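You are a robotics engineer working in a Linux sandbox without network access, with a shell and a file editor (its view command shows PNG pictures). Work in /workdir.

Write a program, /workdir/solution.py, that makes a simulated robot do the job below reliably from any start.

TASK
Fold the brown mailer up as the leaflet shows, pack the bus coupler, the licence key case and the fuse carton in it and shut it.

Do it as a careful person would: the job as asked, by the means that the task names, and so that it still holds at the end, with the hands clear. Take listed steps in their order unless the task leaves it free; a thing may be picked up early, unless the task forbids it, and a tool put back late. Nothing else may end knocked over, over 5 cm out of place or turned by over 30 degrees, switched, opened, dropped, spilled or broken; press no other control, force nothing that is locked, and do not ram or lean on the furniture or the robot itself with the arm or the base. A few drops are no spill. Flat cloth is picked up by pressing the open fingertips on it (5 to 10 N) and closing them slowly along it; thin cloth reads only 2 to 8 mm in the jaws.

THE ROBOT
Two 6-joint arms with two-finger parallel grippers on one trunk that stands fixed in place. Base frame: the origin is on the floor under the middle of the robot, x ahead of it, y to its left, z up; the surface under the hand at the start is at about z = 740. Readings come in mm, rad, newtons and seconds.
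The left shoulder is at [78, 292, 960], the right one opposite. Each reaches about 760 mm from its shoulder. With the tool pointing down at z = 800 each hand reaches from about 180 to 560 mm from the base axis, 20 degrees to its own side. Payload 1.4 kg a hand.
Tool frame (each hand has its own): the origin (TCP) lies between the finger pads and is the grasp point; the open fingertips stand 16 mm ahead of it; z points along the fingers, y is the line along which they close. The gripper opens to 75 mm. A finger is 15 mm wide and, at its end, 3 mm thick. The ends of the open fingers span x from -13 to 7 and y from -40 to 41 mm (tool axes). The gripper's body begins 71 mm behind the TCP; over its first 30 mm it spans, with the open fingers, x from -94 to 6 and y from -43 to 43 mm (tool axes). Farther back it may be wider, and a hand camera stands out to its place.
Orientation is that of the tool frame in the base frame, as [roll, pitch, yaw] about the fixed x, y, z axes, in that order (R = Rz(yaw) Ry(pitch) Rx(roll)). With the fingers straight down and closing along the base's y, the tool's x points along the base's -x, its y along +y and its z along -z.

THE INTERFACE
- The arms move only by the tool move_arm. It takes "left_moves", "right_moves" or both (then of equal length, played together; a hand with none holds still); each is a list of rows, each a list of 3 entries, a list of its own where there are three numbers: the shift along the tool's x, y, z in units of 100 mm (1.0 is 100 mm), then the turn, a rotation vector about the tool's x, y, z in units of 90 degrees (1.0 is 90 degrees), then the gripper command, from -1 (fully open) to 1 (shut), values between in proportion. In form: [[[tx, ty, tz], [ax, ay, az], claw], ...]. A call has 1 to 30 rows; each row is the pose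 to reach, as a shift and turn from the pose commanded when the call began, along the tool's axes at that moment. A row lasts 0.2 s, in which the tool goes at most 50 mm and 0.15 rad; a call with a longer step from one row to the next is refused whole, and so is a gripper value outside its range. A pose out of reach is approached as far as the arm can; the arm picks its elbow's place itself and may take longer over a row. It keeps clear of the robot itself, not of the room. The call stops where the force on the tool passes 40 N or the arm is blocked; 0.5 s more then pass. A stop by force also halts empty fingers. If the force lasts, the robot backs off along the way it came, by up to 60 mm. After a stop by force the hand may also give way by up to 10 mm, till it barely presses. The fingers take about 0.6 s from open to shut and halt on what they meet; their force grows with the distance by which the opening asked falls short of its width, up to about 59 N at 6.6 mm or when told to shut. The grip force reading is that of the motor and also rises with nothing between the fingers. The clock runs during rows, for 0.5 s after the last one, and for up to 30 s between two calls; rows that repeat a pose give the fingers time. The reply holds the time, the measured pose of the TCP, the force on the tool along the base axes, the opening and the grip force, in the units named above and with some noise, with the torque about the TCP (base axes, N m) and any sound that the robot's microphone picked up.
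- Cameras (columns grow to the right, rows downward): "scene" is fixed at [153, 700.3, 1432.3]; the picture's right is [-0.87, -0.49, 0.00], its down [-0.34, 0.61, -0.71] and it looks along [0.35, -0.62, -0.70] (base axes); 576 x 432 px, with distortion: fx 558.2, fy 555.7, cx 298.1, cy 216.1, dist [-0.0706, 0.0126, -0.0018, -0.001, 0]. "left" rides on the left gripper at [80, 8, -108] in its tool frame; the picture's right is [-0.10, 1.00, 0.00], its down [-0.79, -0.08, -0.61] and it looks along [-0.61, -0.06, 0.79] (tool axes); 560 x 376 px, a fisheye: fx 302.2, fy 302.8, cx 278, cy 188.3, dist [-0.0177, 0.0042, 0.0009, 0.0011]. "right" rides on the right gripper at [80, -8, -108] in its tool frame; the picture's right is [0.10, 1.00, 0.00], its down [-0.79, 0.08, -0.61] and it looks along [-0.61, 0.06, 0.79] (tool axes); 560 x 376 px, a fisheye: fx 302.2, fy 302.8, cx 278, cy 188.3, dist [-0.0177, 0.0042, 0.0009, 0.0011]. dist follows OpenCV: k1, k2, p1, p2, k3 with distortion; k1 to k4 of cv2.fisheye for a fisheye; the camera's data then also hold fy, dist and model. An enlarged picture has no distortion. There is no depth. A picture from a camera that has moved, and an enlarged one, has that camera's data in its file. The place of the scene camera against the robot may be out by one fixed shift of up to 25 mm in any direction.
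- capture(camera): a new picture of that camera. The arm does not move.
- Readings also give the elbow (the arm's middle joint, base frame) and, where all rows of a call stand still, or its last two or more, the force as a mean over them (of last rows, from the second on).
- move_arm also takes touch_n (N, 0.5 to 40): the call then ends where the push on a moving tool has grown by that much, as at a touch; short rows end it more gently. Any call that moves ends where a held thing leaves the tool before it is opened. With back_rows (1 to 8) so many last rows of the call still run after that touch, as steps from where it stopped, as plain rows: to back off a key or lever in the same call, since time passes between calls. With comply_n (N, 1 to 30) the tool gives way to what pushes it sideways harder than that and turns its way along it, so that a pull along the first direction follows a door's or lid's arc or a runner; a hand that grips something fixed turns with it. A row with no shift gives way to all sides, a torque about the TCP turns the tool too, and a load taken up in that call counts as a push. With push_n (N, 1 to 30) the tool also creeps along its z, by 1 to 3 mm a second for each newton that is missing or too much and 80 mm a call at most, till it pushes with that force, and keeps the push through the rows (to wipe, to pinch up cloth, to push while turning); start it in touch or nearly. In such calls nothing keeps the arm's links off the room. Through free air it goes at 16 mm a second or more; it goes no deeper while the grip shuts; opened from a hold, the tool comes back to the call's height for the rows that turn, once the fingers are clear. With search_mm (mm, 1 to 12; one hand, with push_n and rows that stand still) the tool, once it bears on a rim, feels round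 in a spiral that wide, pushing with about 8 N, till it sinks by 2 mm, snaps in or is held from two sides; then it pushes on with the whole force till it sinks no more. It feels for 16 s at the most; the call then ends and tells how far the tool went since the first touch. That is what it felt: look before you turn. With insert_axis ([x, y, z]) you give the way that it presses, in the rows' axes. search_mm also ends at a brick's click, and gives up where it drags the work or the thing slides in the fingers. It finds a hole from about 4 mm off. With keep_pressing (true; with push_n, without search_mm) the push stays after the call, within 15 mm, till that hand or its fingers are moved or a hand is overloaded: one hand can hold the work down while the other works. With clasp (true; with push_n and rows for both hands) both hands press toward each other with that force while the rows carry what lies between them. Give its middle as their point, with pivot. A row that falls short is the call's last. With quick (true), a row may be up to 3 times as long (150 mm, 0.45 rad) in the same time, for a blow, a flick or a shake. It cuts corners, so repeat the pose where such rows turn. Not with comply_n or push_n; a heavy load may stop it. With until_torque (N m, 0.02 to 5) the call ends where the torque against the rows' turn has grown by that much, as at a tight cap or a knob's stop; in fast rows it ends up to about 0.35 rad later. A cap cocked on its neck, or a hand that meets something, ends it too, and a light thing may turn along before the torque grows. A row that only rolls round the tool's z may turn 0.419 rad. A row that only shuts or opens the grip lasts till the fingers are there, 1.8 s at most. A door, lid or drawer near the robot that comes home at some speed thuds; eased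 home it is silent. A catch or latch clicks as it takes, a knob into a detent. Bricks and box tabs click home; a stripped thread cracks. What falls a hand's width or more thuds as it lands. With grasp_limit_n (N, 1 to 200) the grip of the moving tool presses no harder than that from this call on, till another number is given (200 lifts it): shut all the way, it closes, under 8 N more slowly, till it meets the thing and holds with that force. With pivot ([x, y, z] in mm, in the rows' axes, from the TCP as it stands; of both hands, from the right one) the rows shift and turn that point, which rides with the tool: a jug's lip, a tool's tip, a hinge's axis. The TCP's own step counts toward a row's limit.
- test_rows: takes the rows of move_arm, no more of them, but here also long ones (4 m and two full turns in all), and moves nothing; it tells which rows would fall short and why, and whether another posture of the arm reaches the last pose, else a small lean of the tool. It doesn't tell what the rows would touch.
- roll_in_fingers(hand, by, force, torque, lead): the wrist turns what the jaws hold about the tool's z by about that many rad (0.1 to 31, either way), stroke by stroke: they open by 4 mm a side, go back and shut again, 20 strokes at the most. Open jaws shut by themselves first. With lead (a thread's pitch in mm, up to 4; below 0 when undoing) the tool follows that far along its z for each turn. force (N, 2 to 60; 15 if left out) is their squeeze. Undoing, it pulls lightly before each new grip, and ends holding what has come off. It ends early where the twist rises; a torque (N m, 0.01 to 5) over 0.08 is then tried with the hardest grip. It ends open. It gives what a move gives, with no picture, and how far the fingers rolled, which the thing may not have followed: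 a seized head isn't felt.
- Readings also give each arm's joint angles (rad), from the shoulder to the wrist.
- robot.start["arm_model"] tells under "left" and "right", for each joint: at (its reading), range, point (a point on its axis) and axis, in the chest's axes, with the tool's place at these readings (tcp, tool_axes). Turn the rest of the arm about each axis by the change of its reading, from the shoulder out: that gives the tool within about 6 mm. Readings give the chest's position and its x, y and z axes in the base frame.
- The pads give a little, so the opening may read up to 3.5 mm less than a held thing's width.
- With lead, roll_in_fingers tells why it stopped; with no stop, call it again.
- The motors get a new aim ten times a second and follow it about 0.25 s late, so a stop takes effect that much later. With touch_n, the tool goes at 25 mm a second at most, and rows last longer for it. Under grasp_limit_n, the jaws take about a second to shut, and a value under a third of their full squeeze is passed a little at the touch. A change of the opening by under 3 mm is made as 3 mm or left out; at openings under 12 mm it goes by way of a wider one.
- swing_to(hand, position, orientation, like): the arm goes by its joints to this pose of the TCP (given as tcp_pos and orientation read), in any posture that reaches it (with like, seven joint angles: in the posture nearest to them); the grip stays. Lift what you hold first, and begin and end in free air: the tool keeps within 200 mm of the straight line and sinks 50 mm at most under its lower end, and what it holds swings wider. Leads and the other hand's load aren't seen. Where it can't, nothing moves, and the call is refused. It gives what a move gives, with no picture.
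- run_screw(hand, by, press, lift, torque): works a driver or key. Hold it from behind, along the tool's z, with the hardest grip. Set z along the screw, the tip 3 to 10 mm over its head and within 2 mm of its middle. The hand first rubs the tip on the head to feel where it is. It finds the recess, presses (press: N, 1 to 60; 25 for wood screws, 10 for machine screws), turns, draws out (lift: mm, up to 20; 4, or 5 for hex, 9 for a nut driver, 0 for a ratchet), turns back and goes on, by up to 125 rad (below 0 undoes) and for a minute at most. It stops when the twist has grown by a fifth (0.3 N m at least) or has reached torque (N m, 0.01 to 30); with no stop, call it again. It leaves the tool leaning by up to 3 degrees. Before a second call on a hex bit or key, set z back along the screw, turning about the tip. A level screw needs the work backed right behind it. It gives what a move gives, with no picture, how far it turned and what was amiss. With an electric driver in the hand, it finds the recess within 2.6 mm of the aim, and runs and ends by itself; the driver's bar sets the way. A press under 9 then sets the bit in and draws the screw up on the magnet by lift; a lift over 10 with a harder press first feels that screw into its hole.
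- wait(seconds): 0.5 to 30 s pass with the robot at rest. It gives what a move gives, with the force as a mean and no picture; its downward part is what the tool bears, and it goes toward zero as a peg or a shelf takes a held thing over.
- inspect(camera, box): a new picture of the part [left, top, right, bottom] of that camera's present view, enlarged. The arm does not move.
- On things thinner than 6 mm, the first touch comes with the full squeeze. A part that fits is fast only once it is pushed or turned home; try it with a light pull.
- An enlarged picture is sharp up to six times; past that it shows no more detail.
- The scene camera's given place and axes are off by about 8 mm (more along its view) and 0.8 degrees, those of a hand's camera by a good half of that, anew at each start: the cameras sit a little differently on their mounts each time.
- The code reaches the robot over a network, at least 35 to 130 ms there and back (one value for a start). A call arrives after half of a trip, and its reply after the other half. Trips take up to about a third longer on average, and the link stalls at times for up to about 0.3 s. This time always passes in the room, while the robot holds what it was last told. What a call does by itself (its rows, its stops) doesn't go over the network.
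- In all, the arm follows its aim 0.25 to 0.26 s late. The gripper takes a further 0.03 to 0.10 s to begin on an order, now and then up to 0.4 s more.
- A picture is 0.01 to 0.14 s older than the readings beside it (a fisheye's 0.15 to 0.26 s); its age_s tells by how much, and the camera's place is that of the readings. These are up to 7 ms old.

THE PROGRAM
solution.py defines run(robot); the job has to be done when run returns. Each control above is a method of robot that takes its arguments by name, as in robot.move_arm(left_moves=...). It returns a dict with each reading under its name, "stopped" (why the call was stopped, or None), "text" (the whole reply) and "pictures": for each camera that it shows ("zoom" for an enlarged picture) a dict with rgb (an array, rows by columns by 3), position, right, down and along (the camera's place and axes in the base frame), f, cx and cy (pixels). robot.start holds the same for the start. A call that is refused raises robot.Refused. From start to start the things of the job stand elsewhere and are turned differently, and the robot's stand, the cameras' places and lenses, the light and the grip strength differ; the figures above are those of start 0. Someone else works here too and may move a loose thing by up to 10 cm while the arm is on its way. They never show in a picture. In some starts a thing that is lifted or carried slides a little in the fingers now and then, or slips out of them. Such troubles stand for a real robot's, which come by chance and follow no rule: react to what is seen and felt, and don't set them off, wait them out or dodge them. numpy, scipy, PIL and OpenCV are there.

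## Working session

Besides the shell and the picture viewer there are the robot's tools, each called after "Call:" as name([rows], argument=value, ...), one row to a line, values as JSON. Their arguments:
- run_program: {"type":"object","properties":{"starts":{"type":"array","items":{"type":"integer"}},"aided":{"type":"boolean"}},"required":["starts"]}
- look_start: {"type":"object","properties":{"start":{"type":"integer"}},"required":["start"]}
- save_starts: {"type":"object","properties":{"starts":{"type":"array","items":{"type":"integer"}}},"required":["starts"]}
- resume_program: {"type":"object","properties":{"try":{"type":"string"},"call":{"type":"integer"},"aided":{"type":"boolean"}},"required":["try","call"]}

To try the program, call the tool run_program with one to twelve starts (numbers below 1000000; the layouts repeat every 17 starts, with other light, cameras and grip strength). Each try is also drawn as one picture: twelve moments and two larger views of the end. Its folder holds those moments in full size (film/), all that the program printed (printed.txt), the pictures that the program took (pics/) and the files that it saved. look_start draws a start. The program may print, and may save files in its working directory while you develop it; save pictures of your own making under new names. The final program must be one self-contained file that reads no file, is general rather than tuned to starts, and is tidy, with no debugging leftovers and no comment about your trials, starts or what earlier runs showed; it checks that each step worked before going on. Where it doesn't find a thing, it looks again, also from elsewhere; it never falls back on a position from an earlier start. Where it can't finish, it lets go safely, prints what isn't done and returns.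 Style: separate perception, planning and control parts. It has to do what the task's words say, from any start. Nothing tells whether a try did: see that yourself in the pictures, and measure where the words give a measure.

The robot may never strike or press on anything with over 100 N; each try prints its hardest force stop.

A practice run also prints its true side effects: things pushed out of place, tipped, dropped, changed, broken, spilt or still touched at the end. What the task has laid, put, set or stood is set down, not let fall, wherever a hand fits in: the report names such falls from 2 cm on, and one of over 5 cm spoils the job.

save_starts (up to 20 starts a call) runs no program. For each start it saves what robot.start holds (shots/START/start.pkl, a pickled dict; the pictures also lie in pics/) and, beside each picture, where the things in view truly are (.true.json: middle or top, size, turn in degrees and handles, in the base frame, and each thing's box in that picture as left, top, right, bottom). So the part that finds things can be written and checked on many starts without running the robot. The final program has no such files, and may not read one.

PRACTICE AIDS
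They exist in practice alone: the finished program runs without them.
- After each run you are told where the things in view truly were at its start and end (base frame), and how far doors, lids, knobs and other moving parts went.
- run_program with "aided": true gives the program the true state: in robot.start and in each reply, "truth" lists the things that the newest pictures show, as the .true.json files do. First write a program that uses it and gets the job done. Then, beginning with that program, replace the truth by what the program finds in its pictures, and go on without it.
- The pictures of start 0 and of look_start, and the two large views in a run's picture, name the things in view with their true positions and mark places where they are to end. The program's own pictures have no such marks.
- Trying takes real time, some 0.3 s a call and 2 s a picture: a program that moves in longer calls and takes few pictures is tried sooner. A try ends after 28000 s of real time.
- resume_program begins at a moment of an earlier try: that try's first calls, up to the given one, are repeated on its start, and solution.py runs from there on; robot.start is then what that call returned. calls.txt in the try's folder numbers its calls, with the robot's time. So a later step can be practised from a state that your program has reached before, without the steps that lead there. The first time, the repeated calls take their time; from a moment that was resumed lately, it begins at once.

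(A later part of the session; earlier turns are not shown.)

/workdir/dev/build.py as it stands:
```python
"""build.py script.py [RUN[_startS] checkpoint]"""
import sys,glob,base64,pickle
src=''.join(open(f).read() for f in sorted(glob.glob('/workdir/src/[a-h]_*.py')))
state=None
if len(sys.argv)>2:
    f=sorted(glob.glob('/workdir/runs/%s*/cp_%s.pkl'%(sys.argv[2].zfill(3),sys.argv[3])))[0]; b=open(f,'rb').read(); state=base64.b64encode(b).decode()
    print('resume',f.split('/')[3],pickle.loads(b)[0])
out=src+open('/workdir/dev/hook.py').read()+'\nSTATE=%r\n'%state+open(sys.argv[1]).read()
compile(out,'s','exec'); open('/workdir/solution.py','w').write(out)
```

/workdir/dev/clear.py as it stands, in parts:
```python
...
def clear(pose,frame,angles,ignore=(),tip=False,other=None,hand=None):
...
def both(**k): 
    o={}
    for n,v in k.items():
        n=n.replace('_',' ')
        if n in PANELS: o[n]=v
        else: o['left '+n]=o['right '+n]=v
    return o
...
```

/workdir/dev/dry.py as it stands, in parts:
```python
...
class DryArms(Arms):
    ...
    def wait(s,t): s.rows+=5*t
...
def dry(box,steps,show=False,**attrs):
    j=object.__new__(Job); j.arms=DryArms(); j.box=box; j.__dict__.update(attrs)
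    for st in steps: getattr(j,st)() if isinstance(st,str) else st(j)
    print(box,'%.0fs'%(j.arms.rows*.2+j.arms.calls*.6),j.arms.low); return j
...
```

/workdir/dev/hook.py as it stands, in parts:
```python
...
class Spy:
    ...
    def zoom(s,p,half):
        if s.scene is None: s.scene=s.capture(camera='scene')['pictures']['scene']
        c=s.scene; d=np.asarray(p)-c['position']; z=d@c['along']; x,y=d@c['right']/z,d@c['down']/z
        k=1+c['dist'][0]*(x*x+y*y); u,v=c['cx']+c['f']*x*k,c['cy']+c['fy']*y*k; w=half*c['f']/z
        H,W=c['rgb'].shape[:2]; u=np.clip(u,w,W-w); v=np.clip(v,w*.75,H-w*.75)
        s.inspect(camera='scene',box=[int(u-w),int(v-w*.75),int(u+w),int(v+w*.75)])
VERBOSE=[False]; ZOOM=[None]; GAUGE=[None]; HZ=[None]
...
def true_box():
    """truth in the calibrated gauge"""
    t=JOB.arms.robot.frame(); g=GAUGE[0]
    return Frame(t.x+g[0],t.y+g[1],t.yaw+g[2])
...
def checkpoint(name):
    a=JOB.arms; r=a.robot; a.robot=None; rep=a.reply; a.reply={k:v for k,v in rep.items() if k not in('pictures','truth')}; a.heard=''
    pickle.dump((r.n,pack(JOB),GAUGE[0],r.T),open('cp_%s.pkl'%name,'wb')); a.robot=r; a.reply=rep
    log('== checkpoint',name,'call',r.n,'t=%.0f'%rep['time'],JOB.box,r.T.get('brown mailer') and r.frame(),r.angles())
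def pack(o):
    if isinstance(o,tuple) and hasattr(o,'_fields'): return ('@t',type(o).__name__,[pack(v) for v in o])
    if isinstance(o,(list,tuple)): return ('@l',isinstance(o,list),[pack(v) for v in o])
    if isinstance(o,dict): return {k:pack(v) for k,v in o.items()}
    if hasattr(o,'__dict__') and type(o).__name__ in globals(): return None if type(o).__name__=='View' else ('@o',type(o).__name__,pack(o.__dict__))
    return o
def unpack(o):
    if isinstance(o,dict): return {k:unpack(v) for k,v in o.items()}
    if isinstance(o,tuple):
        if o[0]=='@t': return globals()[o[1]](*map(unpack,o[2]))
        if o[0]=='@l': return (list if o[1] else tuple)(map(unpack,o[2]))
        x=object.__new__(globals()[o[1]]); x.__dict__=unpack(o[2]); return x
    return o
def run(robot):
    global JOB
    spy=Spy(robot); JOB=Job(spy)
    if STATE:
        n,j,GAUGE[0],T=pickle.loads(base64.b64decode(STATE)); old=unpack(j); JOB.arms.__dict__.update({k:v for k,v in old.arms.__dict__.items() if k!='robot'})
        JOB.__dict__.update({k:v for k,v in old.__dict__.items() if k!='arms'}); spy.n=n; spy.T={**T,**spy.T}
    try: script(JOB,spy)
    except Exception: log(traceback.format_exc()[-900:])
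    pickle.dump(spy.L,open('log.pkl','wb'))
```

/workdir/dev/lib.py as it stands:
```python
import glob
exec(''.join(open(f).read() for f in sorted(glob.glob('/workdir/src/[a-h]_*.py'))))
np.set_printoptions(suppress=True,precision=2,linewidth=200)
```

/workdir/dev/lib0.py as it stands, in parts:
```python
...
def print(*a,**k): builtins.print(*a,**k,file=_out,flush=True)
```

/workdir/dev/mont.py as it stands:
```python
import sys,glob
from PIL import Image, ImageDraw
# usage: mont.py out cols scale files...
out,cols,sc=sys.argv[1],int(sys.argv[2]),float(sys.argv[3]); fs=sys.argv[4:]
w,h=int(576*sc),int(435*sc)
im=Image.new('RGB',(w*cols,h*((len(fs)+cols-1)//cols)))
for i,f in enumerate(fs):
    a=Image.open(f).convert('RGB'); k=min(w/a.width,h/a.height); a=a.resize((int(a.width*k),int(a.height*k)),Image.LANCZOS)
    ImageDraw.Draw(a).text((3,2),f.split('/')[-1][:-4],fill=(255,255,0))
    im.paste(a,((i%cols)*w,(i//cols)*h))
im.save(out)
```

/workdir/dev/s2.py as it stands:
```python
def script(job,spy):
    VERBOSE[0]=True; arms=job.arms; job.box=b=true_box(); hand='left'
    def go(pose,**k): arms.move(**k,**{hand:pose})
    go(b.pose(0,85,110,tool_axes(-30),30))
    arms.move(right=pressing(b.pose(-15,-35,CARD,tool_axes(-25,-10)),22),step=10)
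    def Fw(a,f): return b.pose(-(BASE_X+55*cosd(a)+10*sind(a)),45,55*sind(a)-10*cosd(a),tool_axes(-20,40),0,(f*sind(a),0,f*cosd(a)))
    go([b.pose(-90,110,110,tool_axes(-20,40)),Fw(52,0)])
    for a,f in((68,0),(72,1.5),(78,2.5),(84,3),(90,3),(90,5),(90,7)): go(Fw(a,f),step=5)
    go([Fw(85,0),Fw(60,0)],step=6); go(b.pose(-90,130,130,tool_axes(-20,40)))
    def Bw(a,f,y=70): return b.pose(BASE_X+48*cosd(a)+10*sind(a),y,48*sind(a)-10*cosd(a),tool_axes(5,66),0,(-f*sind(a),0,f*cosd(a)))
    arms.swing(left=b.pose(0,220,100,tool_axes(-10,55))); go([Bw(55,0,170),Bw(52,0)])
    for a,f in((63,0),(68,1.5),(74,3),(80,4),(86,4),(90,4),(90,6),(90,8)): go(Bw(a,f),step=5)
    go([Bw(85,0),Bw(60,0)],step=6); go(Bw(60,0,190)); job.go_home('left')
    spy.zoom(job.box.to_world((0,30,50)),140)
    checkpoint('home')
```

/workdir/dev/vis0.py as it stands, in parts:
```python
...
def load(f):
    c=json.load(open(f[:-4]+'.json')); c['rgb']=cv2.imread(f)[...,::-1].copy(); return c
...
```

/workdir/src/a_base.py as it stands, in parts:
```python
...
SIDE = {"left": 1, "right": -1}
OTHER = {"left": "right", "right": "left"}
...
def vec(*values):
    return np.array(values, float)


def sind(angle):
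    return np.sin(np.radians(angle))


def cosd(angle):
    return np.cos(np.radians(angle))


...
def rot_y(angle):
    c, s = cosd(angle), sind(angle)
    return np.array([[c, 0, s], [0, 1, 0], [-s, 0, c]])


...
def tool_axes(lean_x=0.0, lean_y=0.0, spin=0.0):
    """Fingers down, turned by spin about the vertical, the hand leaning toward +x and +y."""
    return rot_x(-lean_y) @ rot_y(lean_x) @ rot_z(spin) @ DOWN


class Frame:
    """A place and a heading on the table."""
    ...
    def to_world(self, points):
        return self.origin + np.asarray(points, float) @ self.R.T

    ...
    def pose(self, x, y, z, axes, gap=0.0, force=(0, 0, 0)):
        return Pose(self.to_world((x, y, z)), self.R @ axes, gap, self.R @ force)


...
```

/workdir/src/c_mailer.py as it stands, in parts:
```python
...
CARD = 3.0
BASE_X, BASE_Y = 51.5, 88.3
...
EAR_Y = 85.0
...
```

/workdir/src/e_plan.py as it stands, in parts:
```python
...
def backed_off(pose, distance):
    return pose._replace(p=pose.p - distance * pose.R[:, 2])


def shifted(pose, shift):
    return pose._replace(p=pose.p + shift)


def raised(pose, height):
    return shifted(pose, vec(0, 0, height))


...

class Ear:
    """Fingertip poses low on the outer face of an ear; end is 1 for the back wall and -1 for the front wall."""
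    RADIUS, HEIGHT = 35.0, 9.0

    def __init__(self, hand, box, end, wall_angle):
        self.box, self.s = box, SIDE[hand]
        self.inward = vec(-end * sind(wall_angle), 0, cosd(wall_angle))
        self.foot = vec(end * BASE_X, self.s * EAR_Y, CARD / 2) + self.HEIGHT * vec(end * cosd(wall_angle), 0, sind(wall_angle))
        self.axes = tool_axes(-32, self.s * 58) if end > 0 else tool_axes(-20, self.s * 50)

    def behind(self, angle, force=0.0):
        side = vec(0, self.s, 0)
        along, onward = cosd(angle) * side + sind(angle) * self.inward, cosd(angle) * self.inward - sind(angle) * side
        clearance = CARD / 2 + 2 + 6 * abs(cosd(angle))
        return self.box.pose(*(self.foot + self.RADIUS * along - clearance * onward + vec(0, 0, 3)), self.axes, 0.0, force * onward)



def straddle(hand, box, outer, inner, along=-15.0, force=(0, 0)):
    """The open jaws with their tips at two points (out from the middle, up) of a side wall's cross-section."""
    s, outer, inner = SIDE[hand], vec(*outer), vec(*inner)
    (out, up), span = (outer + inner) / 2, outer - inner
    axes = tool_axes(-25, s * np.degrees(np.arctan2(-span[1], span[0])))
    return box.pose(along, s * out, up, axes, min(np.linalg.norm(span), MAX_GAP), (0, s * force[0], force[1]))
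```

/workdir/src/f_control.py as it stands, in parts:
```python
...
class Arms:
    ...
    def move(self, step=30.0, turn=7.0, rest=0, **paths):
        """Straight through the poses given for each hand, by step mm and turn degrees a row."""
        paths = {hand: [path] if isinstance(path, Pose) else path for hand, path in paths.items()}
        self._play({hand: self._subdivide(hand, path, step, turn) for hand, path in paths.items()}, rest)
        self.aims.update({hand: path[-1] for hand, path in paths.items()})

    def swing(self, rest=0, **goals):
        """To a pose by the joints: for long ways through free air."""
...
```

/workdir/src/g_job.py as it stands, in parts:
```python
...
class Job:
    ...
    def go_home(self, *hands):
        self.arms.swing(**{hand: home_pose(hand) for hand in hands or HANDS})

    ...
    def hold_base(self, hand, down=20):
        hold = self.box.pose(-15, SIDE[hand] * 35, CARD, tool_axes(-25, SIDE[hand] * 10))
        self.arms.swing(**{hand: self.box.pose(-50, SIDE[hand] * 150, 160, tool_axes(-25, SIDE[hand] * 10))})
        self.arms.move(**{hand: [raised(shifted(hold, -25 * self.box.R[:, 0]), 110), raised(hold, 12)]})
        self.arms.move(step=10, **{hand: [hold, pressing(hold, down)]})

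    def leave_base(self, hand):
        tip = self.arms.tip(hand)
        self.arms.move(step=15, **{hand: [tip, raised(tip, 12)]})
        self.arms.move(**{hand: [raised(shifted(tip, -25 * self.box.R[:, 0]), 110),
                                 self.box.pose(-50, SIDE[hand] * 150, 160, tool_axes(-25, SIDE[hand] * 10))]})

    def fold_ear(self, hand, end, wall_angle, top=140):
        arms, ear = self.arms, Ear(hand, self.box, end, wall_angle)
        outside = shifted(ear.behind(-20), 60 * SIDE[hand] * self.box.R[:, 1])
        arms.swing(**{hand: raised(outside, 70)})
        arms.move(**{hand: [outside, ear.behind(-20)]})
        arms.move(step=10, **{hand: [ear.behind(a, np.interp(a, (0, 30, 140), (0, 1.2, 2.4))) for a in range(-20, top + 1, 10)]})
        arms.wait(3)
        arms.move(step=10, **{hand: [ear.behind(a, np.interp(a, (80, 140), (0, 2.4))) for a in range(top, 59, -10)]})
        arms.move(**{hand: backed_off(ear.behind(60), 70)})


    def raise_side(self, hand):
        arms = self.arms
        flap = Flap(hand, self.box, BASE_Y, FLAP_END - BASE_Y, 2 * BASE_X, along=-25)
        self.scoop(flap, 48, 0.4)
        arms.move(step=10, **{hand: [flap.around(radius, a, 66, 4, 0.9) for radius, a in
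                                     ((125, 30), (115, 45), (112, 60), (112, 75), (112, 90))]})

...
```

```bash
cd /workdir; sed -i 's/tool_axes(-20,40),0,(f\*sind/tool_axes(-6,35),0,(f*sind/; s/55\*cosd(a)+10\*sind(a)),45,55\*sind(a)-10\*cosd(a)/60*cosd(a)+12*sind(a)),45,60*sind(a)-12*cosd(a)/; s/tool_axes(-20,40))/tool_axes(-6,35))/g; s/Fw(52,0)/Fw(58,0)/; s/tool_axes(5,66)/tool_axes(0,66)/' dev/s2.py; cd dev; python3 build.py s2.py 51 left
```

```text
resume 051_start4 239
```

Call:
resume_program(try="051_start4", call=239, aided=true)

```text
start 4: the program ran to its end; ended at 652 s after 27 calls; force stops 0; side effects: parcel box is still touched; picture: runs/053_start4/film.png
truly, at the start (base frame, mm): brown mailer middle [416.0, 20.0, 741.0], turned -101.0 degrees; bus coupler middle [386.0, -275.0, 748.0], turned 7.0 degrees; brown mailer inside top [420.0, 19.0, 743.0], turned -101.0 degrees; licence key case middle [608.0, -228.0, 748.0], turned -155.0 degrees; fuse carton middle [596.0, 397.0, 748.0], turned 22.0 degrees; brown mailer right front ear middle [311.0, -70.0, 741.0], turned to -0.0 degrees (shut 90.0, open 0.0); brown mailer right wall top middle [385.0, -140.0, 741.0], turned to -0.0 degrees (shut 90.0, open 0.0); brown mailer right inner wall middle [378.0, -177.0, 741.0], turned to -0.0 degrees (shut 90.0, open 0.0); brown mailer right outer wall middle [392.0, -102.0, 741.0], turned to -0.0 degrees (shut 90.0, open 0.0); brown mailer left front ear middle [353.0, 142.0, 741.0], turned to -0.0 degrees (shut 90.0, open 0.0); brown mailer front wall middle [331.0, 36.0, 741.0], turned to 0.0 degrees (shut 90.0, open 0.0); brown mailer right back ear middle [479.0, -102.0, 741.0], turned to 0.0 degrees (shut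 90.0, open 0.0); brown mailer left outer wall middle [440.0, 141.0, 741.0], turned to -0.0 degrees (shut 90.0, open 0.0); brown mailer left wall top middle [447.0, 180.0, 741.0], turned to -0.0 degrees (shut 90.0, open 0.0); brown mailer back wall middle [502.0, 3.0, 741.0], turned to -0.0 degrees (shut 90.0, open 0.0); brown mailer left inner wall middle [454.0, 217.0, 741.0], turned to -0.0 degrees (shut 90.0, open 0.0)
truly, at the end (base frame, mm): brown mailer middle [405.0, -6.0, 741.0], turned -91.0 degrees; bus coupler middle [386.0, -275.0, 748.0], turned 7.0 degrees; licence key case middle [608.0, -228.0, 748.0], turned -155.0 degrees; fuse carton middle [596.0, 397.0, 748.0], turned 22.0 degrees; brown mailer front wall middle [341.0, -5.0, 774.0], turned to 69.1 degrees (shut 90.0, open 0.0); brown mailer right front ear middle [361.0, -93.0, 781.0], turned to 82.1 degrees (shut 90.0, open 0.0); brown mailer right back ear middle [450.0, -98.0, 782.0], turned to 74.1 degrees (shut 90.0, open 0.0); brown mailer right outer wall middle [403.0, -130.0, 742.0], turned to 0.1 degrees (shut 90.0, open 0.0); brown mailer back wall middle [472.0, -7.0, 773.0], turned to 63.6 degrees (shut 90.0, open 0.0); brown mailer left inner wall middle [406.0, 76.0, 779.0], turned to 98.2 degrees (shut 90.0, open 0.0); brown mailer left front ear middle [364.0, 80.0, 781.0], turned to 89.2 degrees (shut 90.0, open 0.0); brown mailer left outer wall middle [406.0, 83.0, 777.0], turned to 89.3 degrees (shut 90.0, open 0.0); brown mailer left wall top middle [406.0, 80.0, 813.0], turned to 81.1 degrees (shut 90.0, open 0.0); brown mailer right wall top middle [402.0, -169.0, 742.0], turned to -0.0 degrees (shut 90.0, open 0.0); brown mailer left back ear middle [452.0, 79.0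, 782.0], turned to 89.1 degrees (shut 90.0, open 0.0); brown mailer lid middle [509.0, -7.0, 850.0], turned to 1.4 degrees (shut 90.0, open 0.0)
truly, parts that move: brown mailer right front ear turns from 90 (shut) to 0 (open) degrees: -0 at the start, -0 to 82.2 on the way, 82.1 at the end; brown mailer right wall top turns from 90 (shut) to 0 (open) degrees: -0 at the start, -0 to -0 on the way, -0 at the end; brown mailer right inner wall turns from 90 (shut) to 0 (open) degrees: -0 at the start, -0 to -0 on the way, -0 at the end; brown mailer right outer wall turns from 90 (shut) to 0 (open) degrees: -0 at the start, -0 to 0.1 on the way, 0.1 at the end; brown mailer left front ear turns from 90 (shut) to 0 (open) degrees: -0 at the start, -0 to 89.6 on the way, 89.2 at the end; brown mailer front wall turns from 90 (shut) to 0 (open) degrees: 0 at the start, 0 to 69.6 on the way, 69.1 at the end; brown mailer right back ear turns from 90 (shut) to 0 (open) degrees: 0 at the start, 0 to 74.1 on the way, 74.1 at the end; brown mailer left outer wall turns from 90 (shut) to 0 (open) degrees: -0 at the start, -0 to 89.6 on the way, 89.3 at the end
```

```bash
cd /workdir; d=$(ls -d runs/* | tail -1); echo $d; cut -c1-150 $d/out.txt
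```

```text
runs/053_start4
240 l [ -4  87 104] d[-4  2 -6] F[-0.5  0.1  2.1] g30/30 | B=63 F=68 lbe=89 lfe=89 liw=97 low=89 lwt=83 rbe=74 rfe=82 | [4 0 1] 1
241 r [-23 -37  -1] d[-8 -2 -4] F[  0.6   0.6 -21.2] | B=63 F=68 lbe=89 lfe=89 liw=97 low=89 lwt=83 rbe=74 rfe=82 | [ 4 -1  1] 1
242 l [-106   59   52] d[-12  14   8] F[  2.1 -12.1 -13.7] | B=63 F=60 lbe=89 lfe=89 liw=97 low=89 lwt=82 rbe=74 rfe=82 | [ 4 -1  1] 1
243 l [-107   59   52] d[-22  14   1] F[ 2.8 -7.8 -8.5] | B=63 F=58 lbe=89 lfe=89 liw=97 low=89 lwt=82 rbe=74 rfe=82 | [ 4 -1  1] 1
244 l [-107   59   52] d[-25  14  -1] F[ 4.8 -6.9 -6.6] | B=63 F=58 lbe=89 lfe=89 liw=97 low=89 lwt=82 rbe=74 rfe=82 | [ 4 -1  1] 1
245 l [-103   59   54] d[-27  14  -2] F[ 6.1 -6.8 -6.2] | B=63 F=62 lbe=89 lfe=89 liw=97 low=89 lwt=82 rbe=74 rfe=82 | [ 4 -1  1] 1
246 l [-94  59  58] d[-25  14  -1] F[ 6.3 -6.9 -6.6] | B=63 F=69 lbe=89 lfe=89 liw=98 low=89 lwt=82 rbe=74 rfe=82 | [ 4 -1  1] 1
247 l [-94  59  58] d[-30  14  -2] F[ 7.  -6.6 -6.3] | B=63 F=69 lbe=89 lfe=89 liw=98 low=89 lwt=82 rbe=74 rfe=82 | [ 4 -1  1] 1
248 l [-89  60  58] d[-26  15  -2] F[ 8.8 -7.1 -6.8] | B=63 F=69 lbe=89 lfe=89 liw=98 low=89 lwt=82 rbe=74 rfe=82 | [ 6 -2  1] -0
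249 l [-73  57  60] d[-9 12  0] F[ 8.7 -5.9 -5.4] | B=63 F=70 lbe=89 lfe=89 liw=98 low=89 lwt=82 rbe=74 rfe=82 | [13 -7  1] -5
250 l [-95  47  45] d[-3  2 -1] F[ 0.6 -1.2 -1.4] | B=63 F=70 lbe=89 lfe=89 liw=98 low=89 lwt=81 rbe=74 rfe=82 | [13 -7  1] -5
251 l [-94 131 127] d[-4  1 -3] F[1.  0.  0.9] | B=63 F=69 lbe=89 lfe=89 liw=98 low=89 lwt=81 rbe=74 rfe=82 | [13 -7  1] -5
252 l [ -3 222  97] d[-3  2 -3] F[ 1.2 -0.8  0.2] | B=63 F=69 lbe=89 lfe=89 liw=98 low=89 lwt=81 rbe=74 rfe=82 | [13 -7  1] -5
253 l [86 72 24] d[-3  2 -7] F[ 2.1 -1.2  0.3] | B=63 F=69 lbe=89 lfe=89 liw=98 low=89 lwt=81 rbe=74 rfe=82 | [13 -7  1] -5
254 l [79 72 29] d[-3  2 -9] F[ 1.9 -1.1  0.4] | B=64 F=69 lbe=89 lfe=89 liw=98 low=89 lwt=81 rbe=74 rfe=82 | [13 -7  1] -5
255 l [75 71 35] d[-4  1 -6] F[ 0.2 -0.8  0.8] | B=64 F=69 lbe=89 lfe=89 liw=98 low=89 lwt=81 rbe=74 rfe=82 | [13 -7  1] -5
256 l [74 71 40] d[ 0  1 -3] F[-3.3  0.2  0.7] | B=64 F=69 lbe=89 lfe=89 liw=98 low=89 lwt=81 rbe=74 rfe=82 | [13 -7  1] -5
257 l [70 72 40] d[ 0  2 -5] F[-4.2 -0.1  0.9] | B=64 F=69 lbe=89 lfe=89 liw=98 low=89 lwt=81 rbe=74 rfe=82 | [11 -7  1] -4
258 l [66 74 41] d[ 2  4 -6] F[-4.  -0.9  0.4] | B=64 F=69 lbe=89 lfe=89 liw=98 low=89 lwt=81 rbe=74 rfe=82 | [ 9 -7  1] -3
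259 l [63 75 40] d[ 1  5 -8] F[-3.8 -1.5  0.5] | B=64 F=69 lbe=89 lfe=89 liw=98 low=89 lwt=81 rbe=74 rfe=82 | [ 7 -7  1] -2
260 l [59 76 41] d[-2  6 -7] F[-4.  -3.5  0.4] | B=64 F=69 lbe=89 lfe=89 liw=98 low=89 lwt=81 rbe=74 rfe=82 | [ 6 -7  1] -1
261 l [56 77 41] d[-6  7 -7] F[-5.  -4.4  0.3] | B=64 F=69 lbe=90 lfe=90 liw=98 low=90 lwt=81 rbe=74 rfe=82 | [ 4 -7  1] -0
262 l [82 72 31] d[-2  2 -6] F[ 0.5 -0.8  0.8] | B=64 F=69 lbe=89 lfe=89 liw=98 low=89 lwt=81 rbe=74 rfe=82 | [ 4 -7  1] -0
263 l [ 84 192  36] d[ 0  2 -1] F[ 1.5 -1.2 -0.8] | B=64 F=69 lbe=89 lfe=89 liw=98 low=89 lwt=81 rbe=74 rfe=82 | [ 4 -7  1] -0
264 l [-140  329  238] d[4 1 3] F[ 0.1 -0.3 -3.5] | B=64 F=69 lbe=89 lfe=89 liw=98 low=89 lwt=81 rbe=74 rfe=82 | [ 4 -7  1] -0
== checkpoint home call 266 t=651 (401.1, 0.6, -0.6 deg) (405.0, -6.0, -1.0 deg) B=64 F=69 lbe=89 lfe=89 liw=98 low=89 lwt=81 rbe=74 rfe=82
```

```bash
cd /workdir
python3 - <<'EOF'
p='/workdir/src/e_plan.py'; s=open(p).read()
a=s.index('class Ear:'); b=s.index('def straddle')
s=s[:a]+'''class Ear:
    """Fingertip poses low on the outer face of an ear; end is 1 for the back wall and -1 for the front wall."""
    RADIUS, HEIGHT = 35.0, 11.0

    def __init__(self, hand, box, end):
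        self.box, self.s, self.end = box, SIDE[hand], end
        self.axes = tool_axes(-32, self.s * 58) if end > 0 else tool_axes(-20, self.s * 50)

    def behind(self, angle, force=0.0, down=0.0, up=0.0):
        side, inward = vec(0, self.s, 0), vec(-self.end, 0, 0)
        along, onward = cosd(angle) * side + sind(angle) * inward, cosd(angle) * inward - sind(angle) * side
        clearance = CARD / 2 + 2 + 6 * abs(cosd(angle))
        foot = vec(self.end * BASE_X, self.s * EAR_Y, self.HEIGHT + up)
        return self.box.pose(*(foot + self.RADIUS * along - clearance * onward), self.axes, 0.0,
                             force * onward - vec(0, 0, down))


'''+s[b:]
open(p,'w').write(s)
p='/workdir/src/g_job.py'; s=open(p).read()
a=s.index('    def fold_ear'); b=s.index('    def raise_side')
s=s[:a]+'''    def fold_ear(self, hand, end, drag=1.5):
        """Folds an ear well over. The fingertips drag it down, which keeps its wall from being bent back."""
        arms, ear = self.arms, Ear(hand, self.box, end)

        def on_ear(angle, push):
            return ear.behind(angle, push, np.interp(angle, (50, 110), (0, drag)), np.interp(angle, (40, 100), (5, 0)))

        outside = shifted(on_ear(-25, 0), 60 * SIDE[hand] * self.box.R[:, 1])
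        arms.swing(**{hand: raised(outside, 70)})
        arms.move(**{hand: [outside, on_ear(-25, 0)]})
        arms.move(step=10, **{hand: [on_ear(a, np.interp(a, (0, 30, 140), (0, 1.2, 2.4))) for a in range(-20, 141, 10)]})
        arms.wait(3)
        arms.move(step=10, **{hand: [on_ear(a, np.interp(a, (80, 140), (0, 2.4))) for a in range(140, 59, -10)]})
        arms.move(**{hand: backed_off(on_ear(60, 0), 70)})

'''+s[b:]
open(p,'w').write(s)
EOF
cat > dev/s2.py <<'EOF'
def script(job,spy):
    VERBOSE[0]=True; arms=job.arms; job.box=true_box()
    for hand,drag in (('right',1.5),('left',3)):
        job.hold_base(OTHER[hand])
        job.fold_ear(hand,1,drag); job.fold_ear(hand,-1,drag); job.go_home(hand)
        if hand=='right': job.leave_base('left')
    checkpoint('ears')
EOF
cd dev; python3 build.py s2.py 48 ahead
```

```text
resume 048_start4 167
```

Call:
resume_program(try="048_start4", call=167, aided=true)

```text
start 4: the program ran to its end; ended at 543 s after 34 calls; force stops 0; side effects: parcel box is still touched; picture: runs/054_start4/film.png
truly, at the start (base frame, mm): brown mailer middle [416.0, 20.0, 741.0], turned -101.0 degrees; bus coupler middle [386.0, -275.0, 748.0], turned 7.0 degrees; brown mailer inside top [420.0, 19.0, 743.0], turned -101.0 degrees; licence key case middle [608.0, -228.0, 748.0], turned -155.0 degrees; fuse carton middle [596.0, 397.0, 748.0], turned 22.0 degrees; brown mailer right front ear middle [311.0, -70.0, 741.0], turned to -0.0 degrees (shut 90.0, open 0.0); brown mailer right wall top middle [385.0, -140.0, 741.0], turned to -0.0 degrees (shut 90.0, open 0.0); brown mailer right inner wall middle [378.0, -177.0, 741.0], turned to -0.0 degrees (shut 90.0, open 0.0); brown mailer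 right outer wall middle [392.0, -102.0, 741.0], turned to -0.0 degrees (shut 90.0, open 0.0); brown mailer left front ear middle [353.0, 142.0, 741.0], turned to -0.0 degrees (shut 90.0, open 0.0); brown mailer front wall middle [331.0, 36.0, 741.0], turned to 0.0 degrees (shut 90.0, open 0.0); brown mailer right back ear middle [479.0, -102.0, 741.0], turned to 0.0 degrees (shut 90.0, open 0.0); brown mailer left outer wall middle [440.0, 141.0, 741.0], turned to -0.0 degrees (shut 90.0, open 0.0); brown mailer left wall top middle [447.0, 180.0, 741.0], turned to -0.0 degrees (shut 90.0, open 0.0); brown mailer back wall middle [502.0, 3.0, 741.0], turned to -0.0 degrees (shut 90.0, open 0.0); brown mailer left inner wall middle [454.0, 217.0, 741.0], turned to -0.0 degrees (shut 90.0, open 0.0)
truly, at the end (base frame, mm): brown mailer middle [408.0, -1.0, 741.0], turned -91.0 degrees; bus coupler middle [386.0, -275.0, 748.0], turned 7.0 degrees; brown mailer inside top [412.0, -1.0, 743.0], turned -91.0 degrees; licence key case middle [608.0, -228.0, 748.0], turned -155.0 degrees; fuse carton middle [596.0, 397.0, 748.0], turned 22.0 degrees; brown mailer front wall middle [341.0, 0.0, 773.0], turned to 63.7 degrees (shut 90.0, open 0.0); brown mailer right front ear middle [360.0, -92.0, 782.0], turned to 73.6 degrees (shut 90.0, open 0.0); brown mailer right outer wall middle [407.0, -125.0, 742.0], turned to 0.1 degrees (shut 90.0, open 0.0); brown mailer back wall middle [477.0, -2.0, 773.0], turned to 60.6 degrees (shut 90.0, open 0.0); brown mailer right back ear middle [460.0, -101.0, 780.0], turned to 50.6 degrees (shut 90.0, open 0.0); brown mailer right wall top middle [406.0, -164.0, 742.0], turned to -0.0 degrees (shut 90.0, open 0.0); brown mailer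 left front ear middle [356.0, 102.0, 779.0], turned to 40.3 degrees (shut 90.0, open 0.0); brown mailer left back ear middle [465.0, 101.0, 778.0], turned to 39.6 degrees (shut 90.0, open 0.0); brown mailer left outer wall middle [410.0, 123.0, 741.0], turned to 0.0 degrees (shut 90.0, open 0.0); brown mailer lid middle [518.0, -3.0, 847.0], turned to 1.5 degrees (shut 90.0, open 0.0); brown mailer right inner wall middle [405.0, -202.0, 742.0], turned to -0.0 degrees (shut 90.0, open 0.0)
truly, parts that move: brown mailer right front ear turns from 90 (shut) to 0 (open) degrees: -0 at the start, -0 to 129.8 on the way, 73.6 at the end; brown mailer right wall top turns from 90 (shut) to 0 (open) degrees: -0 at the start, -0 to -0 on the way, -0 at the end; brown mailer right inner wall turns from 90 (shut) to 0 (open) degrees: -0 at the start, -0 to -0 on the way, -0 at the end; brown mailer right outer wall turns from 90 (shut) to 0 (open) degrees: -0 at the start, -0 to 0.8 on the way, 0.1 at the end; brown mailer left front ear turns from 90 (shut) to 0 (open) degrees: -0 at the start, -0 to 75.3 on the way, 40.3 at the end; brown mailer front wall turns from 90 (shut) to 0 (open) degrees: 0 at the start, 0 to 89.1 on the way, 63.7 at the end; brown mailer right back ear turns from 90 (shut) to 0 (open) degrees: 0 at the start, -15.4 to 90.6 on the way, 50.6 at the end; brown mailer left outer wall turns from 90 (shut) to 0 (open) degrees: -0 at the start, -0 to 0.1 on the way, 0 at the end
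```

```bash
cd /workdir; d=$(ls -d runs/* | tail -1); echo $d; cut -c1-150 $d/out.txt | grep -v ' 23[0-9]\] d'
```

```text
runs/054_start4
168 l [-48 149 165] d[ 2 -1  5] F[ 1.2 -0.7 -2.6] | B=71 F=79 lbe=-7 | [4 0 1] 1
169 l [-15  34  18] d[ 0 -1  3] F[ 0.7 -0.7 -2.2] | B=71 F=79 lbe=-7 rbe=-7 | [4 0 1] 1
170 l [-21  38   1] d[-6  3 -2] F[ -0.   -0.6 -20.4] | B=71 F=79 lbe=-7 | [4 0 1] 1
171 r [  75 -175   86] d[ 1 -3  0] F[ 0.5  1.3 -0.5] | B=71 F=79 lbe=-7 rbe=-7 | [4 0 1] 1
172 r [  83 -123   17] d[  9 -10   1] F[-0.1  3.5 -1.1] | B=71 F=79 lbe=-7 rbe=-15 | [4 0 1] 2
173 r [ 23 -70   8] d[ 0 -6 -3] F[ 3.1  5.3 -2.5] | B=57 F=79 lbe=-7 rbe=90 | [5 1 1] 2
175 r [  22 -109   11] d[-3 -1 -4] F[ 0.2  0.3 -0.2] | B=60 F=79 lbe=-7 rbe=51 | [5 1 1] 2
176 r [ -14 -159   45] d[-2  0 -1] F[ 0.3  0.4 -0.3] | B=60 F=79 lbe=-7 rbe=51 | [5 1 1] 2
177 r [ -75 -173   85] d[-1  0 -1] F[ 0.  -0.8  0.6] | B=60 F=79 lbe=-7 rbe=51 | [5 1 1] 2
178 r [ -72 -114   16] d[ 2 -1  0] F[ 0.3  0.9 -0.2] | B=60 F=79 lbe=-7 rbe=51 rfe=3 | [5 1 1] 2
179 r [-27 -67   7] d[-4 -3 -4] F[-1.   3.  -1.7] | B=60 F=71 lbe=-7 rbe=51 rfe=128 | [5 2 1] 2
181 r [ -26 -109   12] d[-2 -1 -3] F[-0.2 -0.5  0.8] | B=60 F=70 lbe=-7 rbe=51 rfe=74 | [5 2 1] 2
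182 r [ -50 -159   55] d[-1  0 -1] F[0.4 0.  0.2] | B=60 F=70 lbe=-7 rbe=51 rfe=74 | [5 2 1] 2
184 l [-22  39  10] d[-1  0 -3] F[-0.5  0.5  2. ] | B=60 F=70 lbe=-7 rbe=51 rfe=74 | [5 2 1] 2
185 l [-47 149 160] d[ 3 -1  0] F[-0.6  0.4  1.1] | B=60 F=70 lbe=-7 rfe=74 | [5 2 1] 2
186 r [ -49 -148  163] d[1 2 3] F[ 0.8  0.5 -1.5] | rbe=51 rfe=74 | [5 2 1] 2
187 r [-17 -34  16] d[-2  1  1] F[ 0.1  0.2 -0.6] | B=60 F=70 rbe=51 rfe=74 | [5 2 1] 2
188 r [-21 -37   1] d[-6 -2 -2] F[  1.1   1.1 -20.4] | B=60 F=70 lbe=-7 rbe=51 rfe=74 | [5 2 1] 2
189 l [ 75 171  87] d[ 1 -2  1] F[-0.6  0.8  0.9] | B=60 F=70 lbe=-7 rbe=51 rfe=74 | [5 2 1] 2
190 l [ 85 125  17] d[11 12  1] F[ 0.1 -3.9 -0.7] | B=63 F=70 lbe=-11 rbe=51 rfe=74 | [5 1 1] 2
191 l [23 71  6] d[ 0  7 -5] F[ 3.8 -5.4 -3.4] | B=48 F=70 lbe=75 rbe=51 rfe=74 | [ 7 -1  1] -0
193 l [ 22 108  11] d[-3  0 -3] F[-0.5  0.8  0.8] | B=60 F=70 lbe=40 rbe=51 rfe=74 | [ 7 -1  1] -0
194 l [-13 158  44] d[ 0  0 -2] F[-0.5  0.8  0.7] | B=60 F=70 lbe=40 rbe=51 rfe=74 | [ 7 -1  1] -0
195 l [-74 172  86] d[ 1 -1  0] F[-0.4  1.2  0.8] | B=60 F=70 lbe=40 rbe=51 rfe=74 | [ 7 -1  1] -0
196 l [-72 117  18] d[3 4 2] F[ 1.5 -5.5 -3.3] | B=60 F=71 lbe=40 lfe=4 rbe=51 rfe=74 | [ 7 -1  1] -0
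197 l [-26  83   4] d[-3 19 -7] F[  2.6 -14.9 -10.5] | B=60 F=67 lbe=40 lfe=75 rbe=51 rfe=74 | [ 7 -3  1] -0
199 l [-25 109   9] d[-1  1 -5] F[0.1 1.1 1.8] | B=61 F=63 lbe=40 lfe=46 rbe=51 rfe=74 | [ 7 -3  1] -0
200 l [-50 158  55] d[-1  0 -1] F[-0.2  0.6  0.6] | B=61 F=64 lbe=40 lfe=40 rbe=51 rfe=74 | [ 7 -3  1] -0
== checkpoint ears call 201 t=543 (401.1, 1.6, -0.6 deg) (408.0, -1.0, -1.0 deg) B=61 F=64 lbe=40 lfe=40 rbe=51 rfe=74
```

```bash
cd /workdir
cat > dev/t1.py <<'EOF'
exec(open('/workdir/dev/dry.py').read())
b=Frame(402,0,0)
for F,B in ((68,63),(90,90)):
  A=both(front=F,back=B,front_ear=88,back_ear=88); A.update({'left outer':90,'left top':90,'left inner':90})
  for r,y,lx,ly in ((48,50,0,66),(42,50,0,70),(42,45,-5,72)):
    p=b.pose(BASE_X+r*cosd(B)+9*sind(B),y,r*sind(B)-9*cosd(B),tool_axes(lx,ly)); print(B,r,y,lx,ly,clear(p,b,A,hand='left'),clear(p,b,A,ignore=('wing','back')))
  for sp in (90,-90):
    q=b.pose(-(BASE_X+55*cosd(F)+5*sind(F)),40,55*sind(F)-5*cosd(F),tool_axes(-38,0,sp)); print(F,sp,clear(q,b,A,other=p,hand='right'))
EOF
python3 dev/t1.py
```

```text
63 48 50 0 66   -1 finger24-back table 35 | reach 0.42 camx 403    1 finger36-left back ear table 35
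63 42 50 0 70   -1 finger18-back table 23 | reach 0.35 camx 401   -0 finger42-left back ear table 23
63 42 45 -5 72   -1 finger48-left back ear table 19 | reach 0.37 camx 390   -1 finger48-left back ear table 19
68 90    4 finger12-front table 56 | hands 74 finger60-cam | reach 0.93 camx 249
68 -90    4 finger12-front table 56 | hands 103 tip-cam | reach -0.50 camx 249
90 48 50 0 66    1 finger42-left outer table 44 | reach 0.42 camx 382    1 finger42-left outer table 44
90 42 50 0 70    1 finger42-left outer table 31 | reach 0.35 camx 382    1 finger42-left outer table 31
90 42 45 -5 72   -1 finger30-back table 28 | reach 0.38 camx 372   -1 finger42-left back ear table 28
90 90    8 finger12-front table 62 | hands 40 finger60-cam | reach 0.94 camx 269
90 -90    8 finger12-front table 62 | hands 78 cam-cam | reach -0.44 camx 269
```

```bash
cd /workdir; cat > dev/s2.py <<'EOF'
def script(job,spy):
    VERBOSE[0]=True; arms=job.arms; job.box=b=true_box()
    arms.move(left=b.pose(0,85,110,tool_axes(-30),30))
    job.leave_base('right')
    def Fw(a,f): return b.pose(-(BASE_X+55*cosd(a)+5*sind(a)),40,55*sind(a)-5*cosd(a),tool_axes(np.interp(a,(60,90),(-32,-15)),0,90),0,(f*sind(a),0,f*cosd(a)-1))
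    def Bw(a,f,y=50): return b.pose(BASE_X+48*cosd(a)+11*sind(a),y,48*sind(a)-11*cosd(a)+3,rot_y(.4*(90-a))@tool_axes(2,62),0,(-f*sind(a),0,f*cosd(a)-1))
    arms.swing(left=b.pose(0,220,100,tool_axes(-10,55))); arms.move(left=[Bw(52,0,170),Bw(52,0)])
    arms.swing(right=raised(Fw(55,0),110)); arms.move(right=[raised(Fw(50,0),40),Fw(55,0)])
    arms.move(step=5,left=Bw(63,0),right=Fw(68,0))
    spy.zoom(job.box.to_world((0,30,50)),170)
    for a,f in((70,2),(72,4),(74,6),(78,8),(84,8),(90,8),(90,11)): arms.move(step=5,left=Bw(a-4,f),right=Fw(a,f))
    spy.zoom(job.box.to_world((0,30,50)),170)
    arms.move(step=6,left=[Bw(88,0),Bw(60,0)],right=[Fw(88,0),Fw(62,0)])
    arms.move(left=Bw(60,0,190),right=raised(Fw(60,0),110)); job.go_home()
    spy.zoom(job.box.to_world((0,30,50)),140)
    checkpoint('home')
EOF
cd dev; python3 build.py s2.py 51 left
```

```text
resume 051_start4 239
```

Call:
resume_program(try="051_start4", call=239, aided=true)

```text
start 4: the program ran to its end; ended at 617 s after 4 calls; force stops 0; side effects: none; picture: runs/055_start4/film.png
truly, at the start (base frame, mm): brown mailer middle [416.0, 20.0, 741.0], turned -101.0 degrees; bus coupler middle [386.0, -275.0, 748.0], turned 7.0 degrees; brown mailer inside top [420.0, 19.0, 743.0], turned -101.0 degrees; licence key case middle [608.0, -228.0, 748.0], turned -155.0 degrees; fuse carton middle [596.0, 397.0, 748.0], turned 22.0 degrees; brown mailer right front ear middle [311.0, -70.0, 741.0], turned to -0.0 degrees (shut 90.0, open 0.0); brown mailer right wall top middle [385.0, -140.0, 741.0], turned to -0.0 degrees (shut 90.0, open 0.0); brown mailer right inner wall middle [378.0, -177.0, 741.0], turned to -0.0 degrees (shut 90.0, open 0.0); brown mailer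 right outer wall middle [392.0, -102.0, 741.0], turned to -0.0 degrees (shut 90.0, open 0.0); brown mailer left front ear middle [353.0, 142.0, 741.0], turned to -0.0 degrees (shut 90.0, open 0.0); brown mailer front wall middle [331.0, 36.0, 741.0], turned to 0.0 degrees (shut 90.0, open 0.0); brown mailer right back ear middle [479.0, -102.0, 741.0], turned to 0.0 degrees (shut 90.0, open 0.0); brown mailer left outer wall middle [440.0, 141.0, 741.0], turned to -0.0 degrees (shut 90.0, open 0.0); brown mailer left wall top middle [447.0, 180.0, 741.0], turned to -0.0 degrees (shut 90.0, open 0.0); brown mailer back wall middle [502.0, 3.0, 741.0], turned to -0.0 degrees (shut 90.0, open 0.0); brown mailer left inner wall middle [454.0, 217.0, 741.0], turned to -0.0 degrees (shut 90.0, open 0.0)
truly, at the end (base frame, mm): brown mailer middle [405.0, 0.0, 741.0], turned -90.0 degrees; bus coupler middle [386.0, -275.0, 748.0], turned 7.0 degrees; brown mailer inside top [409.0, 0.0, 743.0], turned -90.0 degrees; licence key case middle [608.0, -228.0, 748.0], turned -155.0 degrees; fuse carton middle [596.0, 397.0, 748.0], turned 22.0 degrees; brown mailer right front ear middle [361.0, -87.0, 781.0], turned to 82.2 degrees (shut 90.0, open 0.0); brown mailer left wall top middle [405.0, 86.0, 813.0], turned to 82.6 degrees (shut 90.0, open 0.0); brown mailer left outer wall middle [405.0, 89.0, 777.0], turned to 89.3 degrees (shut 90.0, open 0.0); brown mailer left inner wall middle [405.0, 82.0, 779.0], turned to 96.8 degrees (shut 90.0, open 0.0); brown mailer left lid wing middle [509.0, 103.0, 849.0], turned to 0.0 degrees (shut 90.0, open 0.0); brown mailer left front ear middle [362.0, 86.0, 782.0], turned to 89.2 degrees (shut 90.0, open 0.0); brown mailer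 left back ear middle [451.0, 85.0, 782.0], turned to 89.1 degrees (shut 90.0, open 0.0); brown mailer right back ear middle [451.0, -91.0, 782.0], turned to 74.1 degrees (shut 90.0, open 0.0); brown mailer right wall top middle [404.0, -162.0, 742.0], turned to -0.0 degrees (shut 90.0, open 0.0); brown mailer right lid wing middle [508.0, -103.0, 849.0], turned to -0.6 degrees (shut 90.0, open 0.0); brown mailer right outer wall middle [404.0, -124.0, 742.0], turned to 0.1 degrees (shut 90.0, open 0.0)
truly, parts that move: brown mailer right front ear turns from 90 (shut) to 0 (open) degrees: -0 at the start, -0 to 82.2 on the way, 82.2 at the end; brown mailer right wall top turns from 90 (shut) to 0 (open) degrees: -0 at the start, -0 to -0 on the way, -0 at the end; brown mailer right inner wall turns from 90 (shut) to 0 (open) degrees: -0 at the start, -0.1 to -0 on the way, -0.1 at the end; brown mailer right outer wall turns from 90 (shut) to 0 (open) degrees: -0 at the start, -0 to 0.1 on the way, 0.1 at the end; brown mailer left front ear turns from 90 (shut) to 0 (open) degrees: -0 at the start, -0 to 89.2 on the way, 89.2 at the end; brown mailer front wall turns from 90 (shut) to 0 (open) degrees: 0 at the start, 0 to 68.5 on the way, 68.5 at the end; brown mailer right back ear turns from 90 (shut) to 0 (open) degrees: 0 at the start, 0 to 74.1 on the way, 74.1 at the end; brown mailer left outer wall turns from 90 (shut) to 0 (open) degrees: -0 at the start, -0 to 89.3 on the way, 89.3 at the end
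```

```bash
cd /workdir; d=$(ls -d runs/* | tail -1); echo $d; cut -c1-190 $d/out.txt; python3 dev/mont.py tmp/m.png 3 .8 $d/pics/*zoom.png
```

```text
runs/055_start4
240 l [ -4  87 104] d[-4  2 -6] F[ 0. -0.  2.] g30/30 | B=63 F=68 lbe=89 lfe=89 liw=97 low=89 lwt=83 rbe=74 rfe=82 | [4 0 1] 1
241 r [-25 -38   7] d[ -9  -6 -10] F[-0.6 -0.8  4.2] | B=63 F=68 lbe=89 lfe=89 liw=97 low=89 lwt=83 rbe=74 rfe=82 | [ 4 -1  1] 1
242 r [ -51 -154  157] d[-1 -4 -3] F[0.9 0.9 0.1] | B=63 F=68 lbe=89 lfe=89 liw=97 low=89 lwt=83 rbe=74 rfe=82 | [ 4 -1  1] 1
243 l [ -1 223  98] d[-1  3 -2] F[ 1.4 -1.7 -0.5] | lbe=89 lfe=89 liw=97 low=89 lwt=83 rbe=74 rfe=82 | [ 4 -1  1] 1
][-1]) for h in HANDS if h in k}); return _move(self,*a,**k)
                                                                                                    ~~~~~^^^^^^^^^^^^^
  File "solution.py", line 676, in move
    self._play({hand: self._subdivide(hand, path, step, turn) for hand, path in paths.items()}, rest)
                      ~~~~~~~~~~~~~~~^^^^^^^^^^^^^^^^^^^^^^^^
  File "solution.py", line 710, in _subdivide
    first, last = (forward(hand, self._joints(hand, pose)) for pose in (start, end))
    ^^^^^^^^^^^
  File "solution.py", line 710, in <genexpr>
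    first, last = (forward(hand, self._joints(hand, pose)) for pose in (start, end))
                                 ~~~~~~~~~~~~^^^^^^^^^^^^
  File "solution.py", line 703, in _joints
    raise Failure(f"the {hand} hand does not reach {np.round(pose.p)}")
<run_path>.Failure: the left hand does not reach [492. 170. 774.]
Traceback (most recent call last):
  File "/workdir/dev/mont.py", line 8, in <module>
    a=Image.open(f).convert('RGB'); k=min(w/a.width,h/a.height); a=a.resize((int(a.width*k),int(a.height*k)),Image.LANCZOS)
      ~~~~~~~~~~^^^
FileNotFoundError: [Errno 2] No such file or directory: 'runs/055_start4/pics/*zoom.png'
```

View /workdir/tmp/m.png

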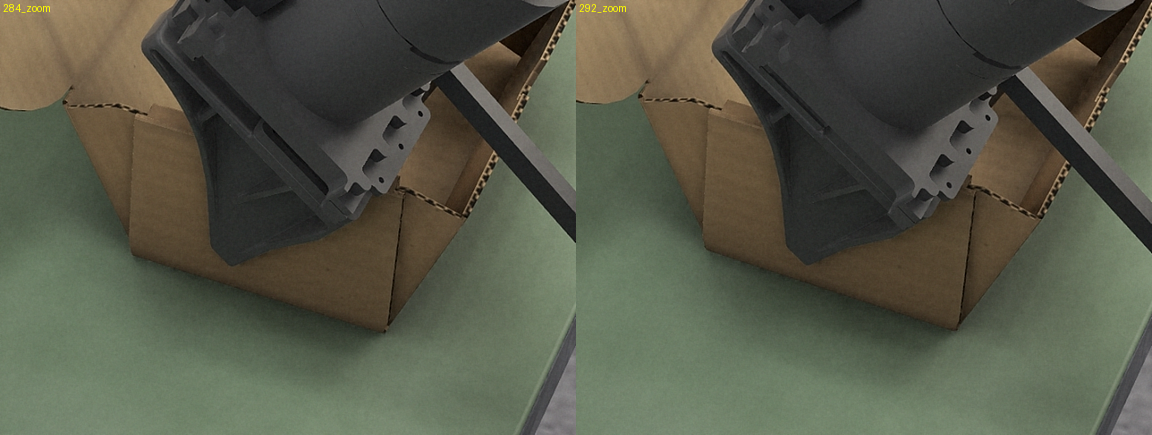

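```bash
cd /workdir; cat > dev/drys.py <<'EOF'
"""dry run of a dev script from a checkpoint: drys.py script [cpfile]"""
import sys,traceback,base64
exec(open('/workdir/dev/dry.py').read())
_h=open('/workdir/dev/hook.py').read(); exec(_h[_h.index('def pack('):_h.index('def run(')])
VERBOSE=[0];ZOOM=[0];HZ=[0]
def log(*a): pass
def checkpoint(n): pass
def set_gauge(): pass
n,j,G,T=pickle.load(open(sys.argv[2],'rb')); old=unpack(j)
class S:
    T=T
    def frame(s): t=T['brown mailer']; return Frame(t['centre'][0],t['centre'][1],t['yaw']+90)
    def __getattr__(s,k): return lambda *a,**kk: None
def true_box(): return job.box if job.box is not old.box else Frame(S().frame().x+G[0],S().frame().y+G[1],S().frame().yaw+G[2])
job=JOB=object.__new__(Job); job.__dict__.update(old.__dict__); job.arms=a=DryArms(); a.models,a.aims,a.sent,a.reply=old.arms.models,dict(old.arms.aims),dict(old.arms.sent),old.arms.reply
a.heard='click'
exec(compile(open(sys.argv[1]).read(),sys.argv[1],'exec'))
try: script(job,S())
except Exception: print('dry:',traceback.format_exc().strip().split('\n')[-1])
print('dry %.0fs'%(a.rows*.2+a.calls*.6),{k:(float(v[0]),v[1]) for k,v in a.low.items()})
EOF
cat >> dev/build.py <<'EOF'
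if len(sys.argv)>2:
    import subprocess; sys.stdout.flush(); subprocess.run(['python3','/workdir/dev/drys.py',sys.argv[1],f])
EOF
sed -i 's/rot_y(.4\*(90-a))@tool_axes(2,62)/tool_axes(2,63)/' dev/s2.py; cd dev; python3 build.py s2.py 51 left
```

```text
resume 051_start4 239
dry 33s {}
```

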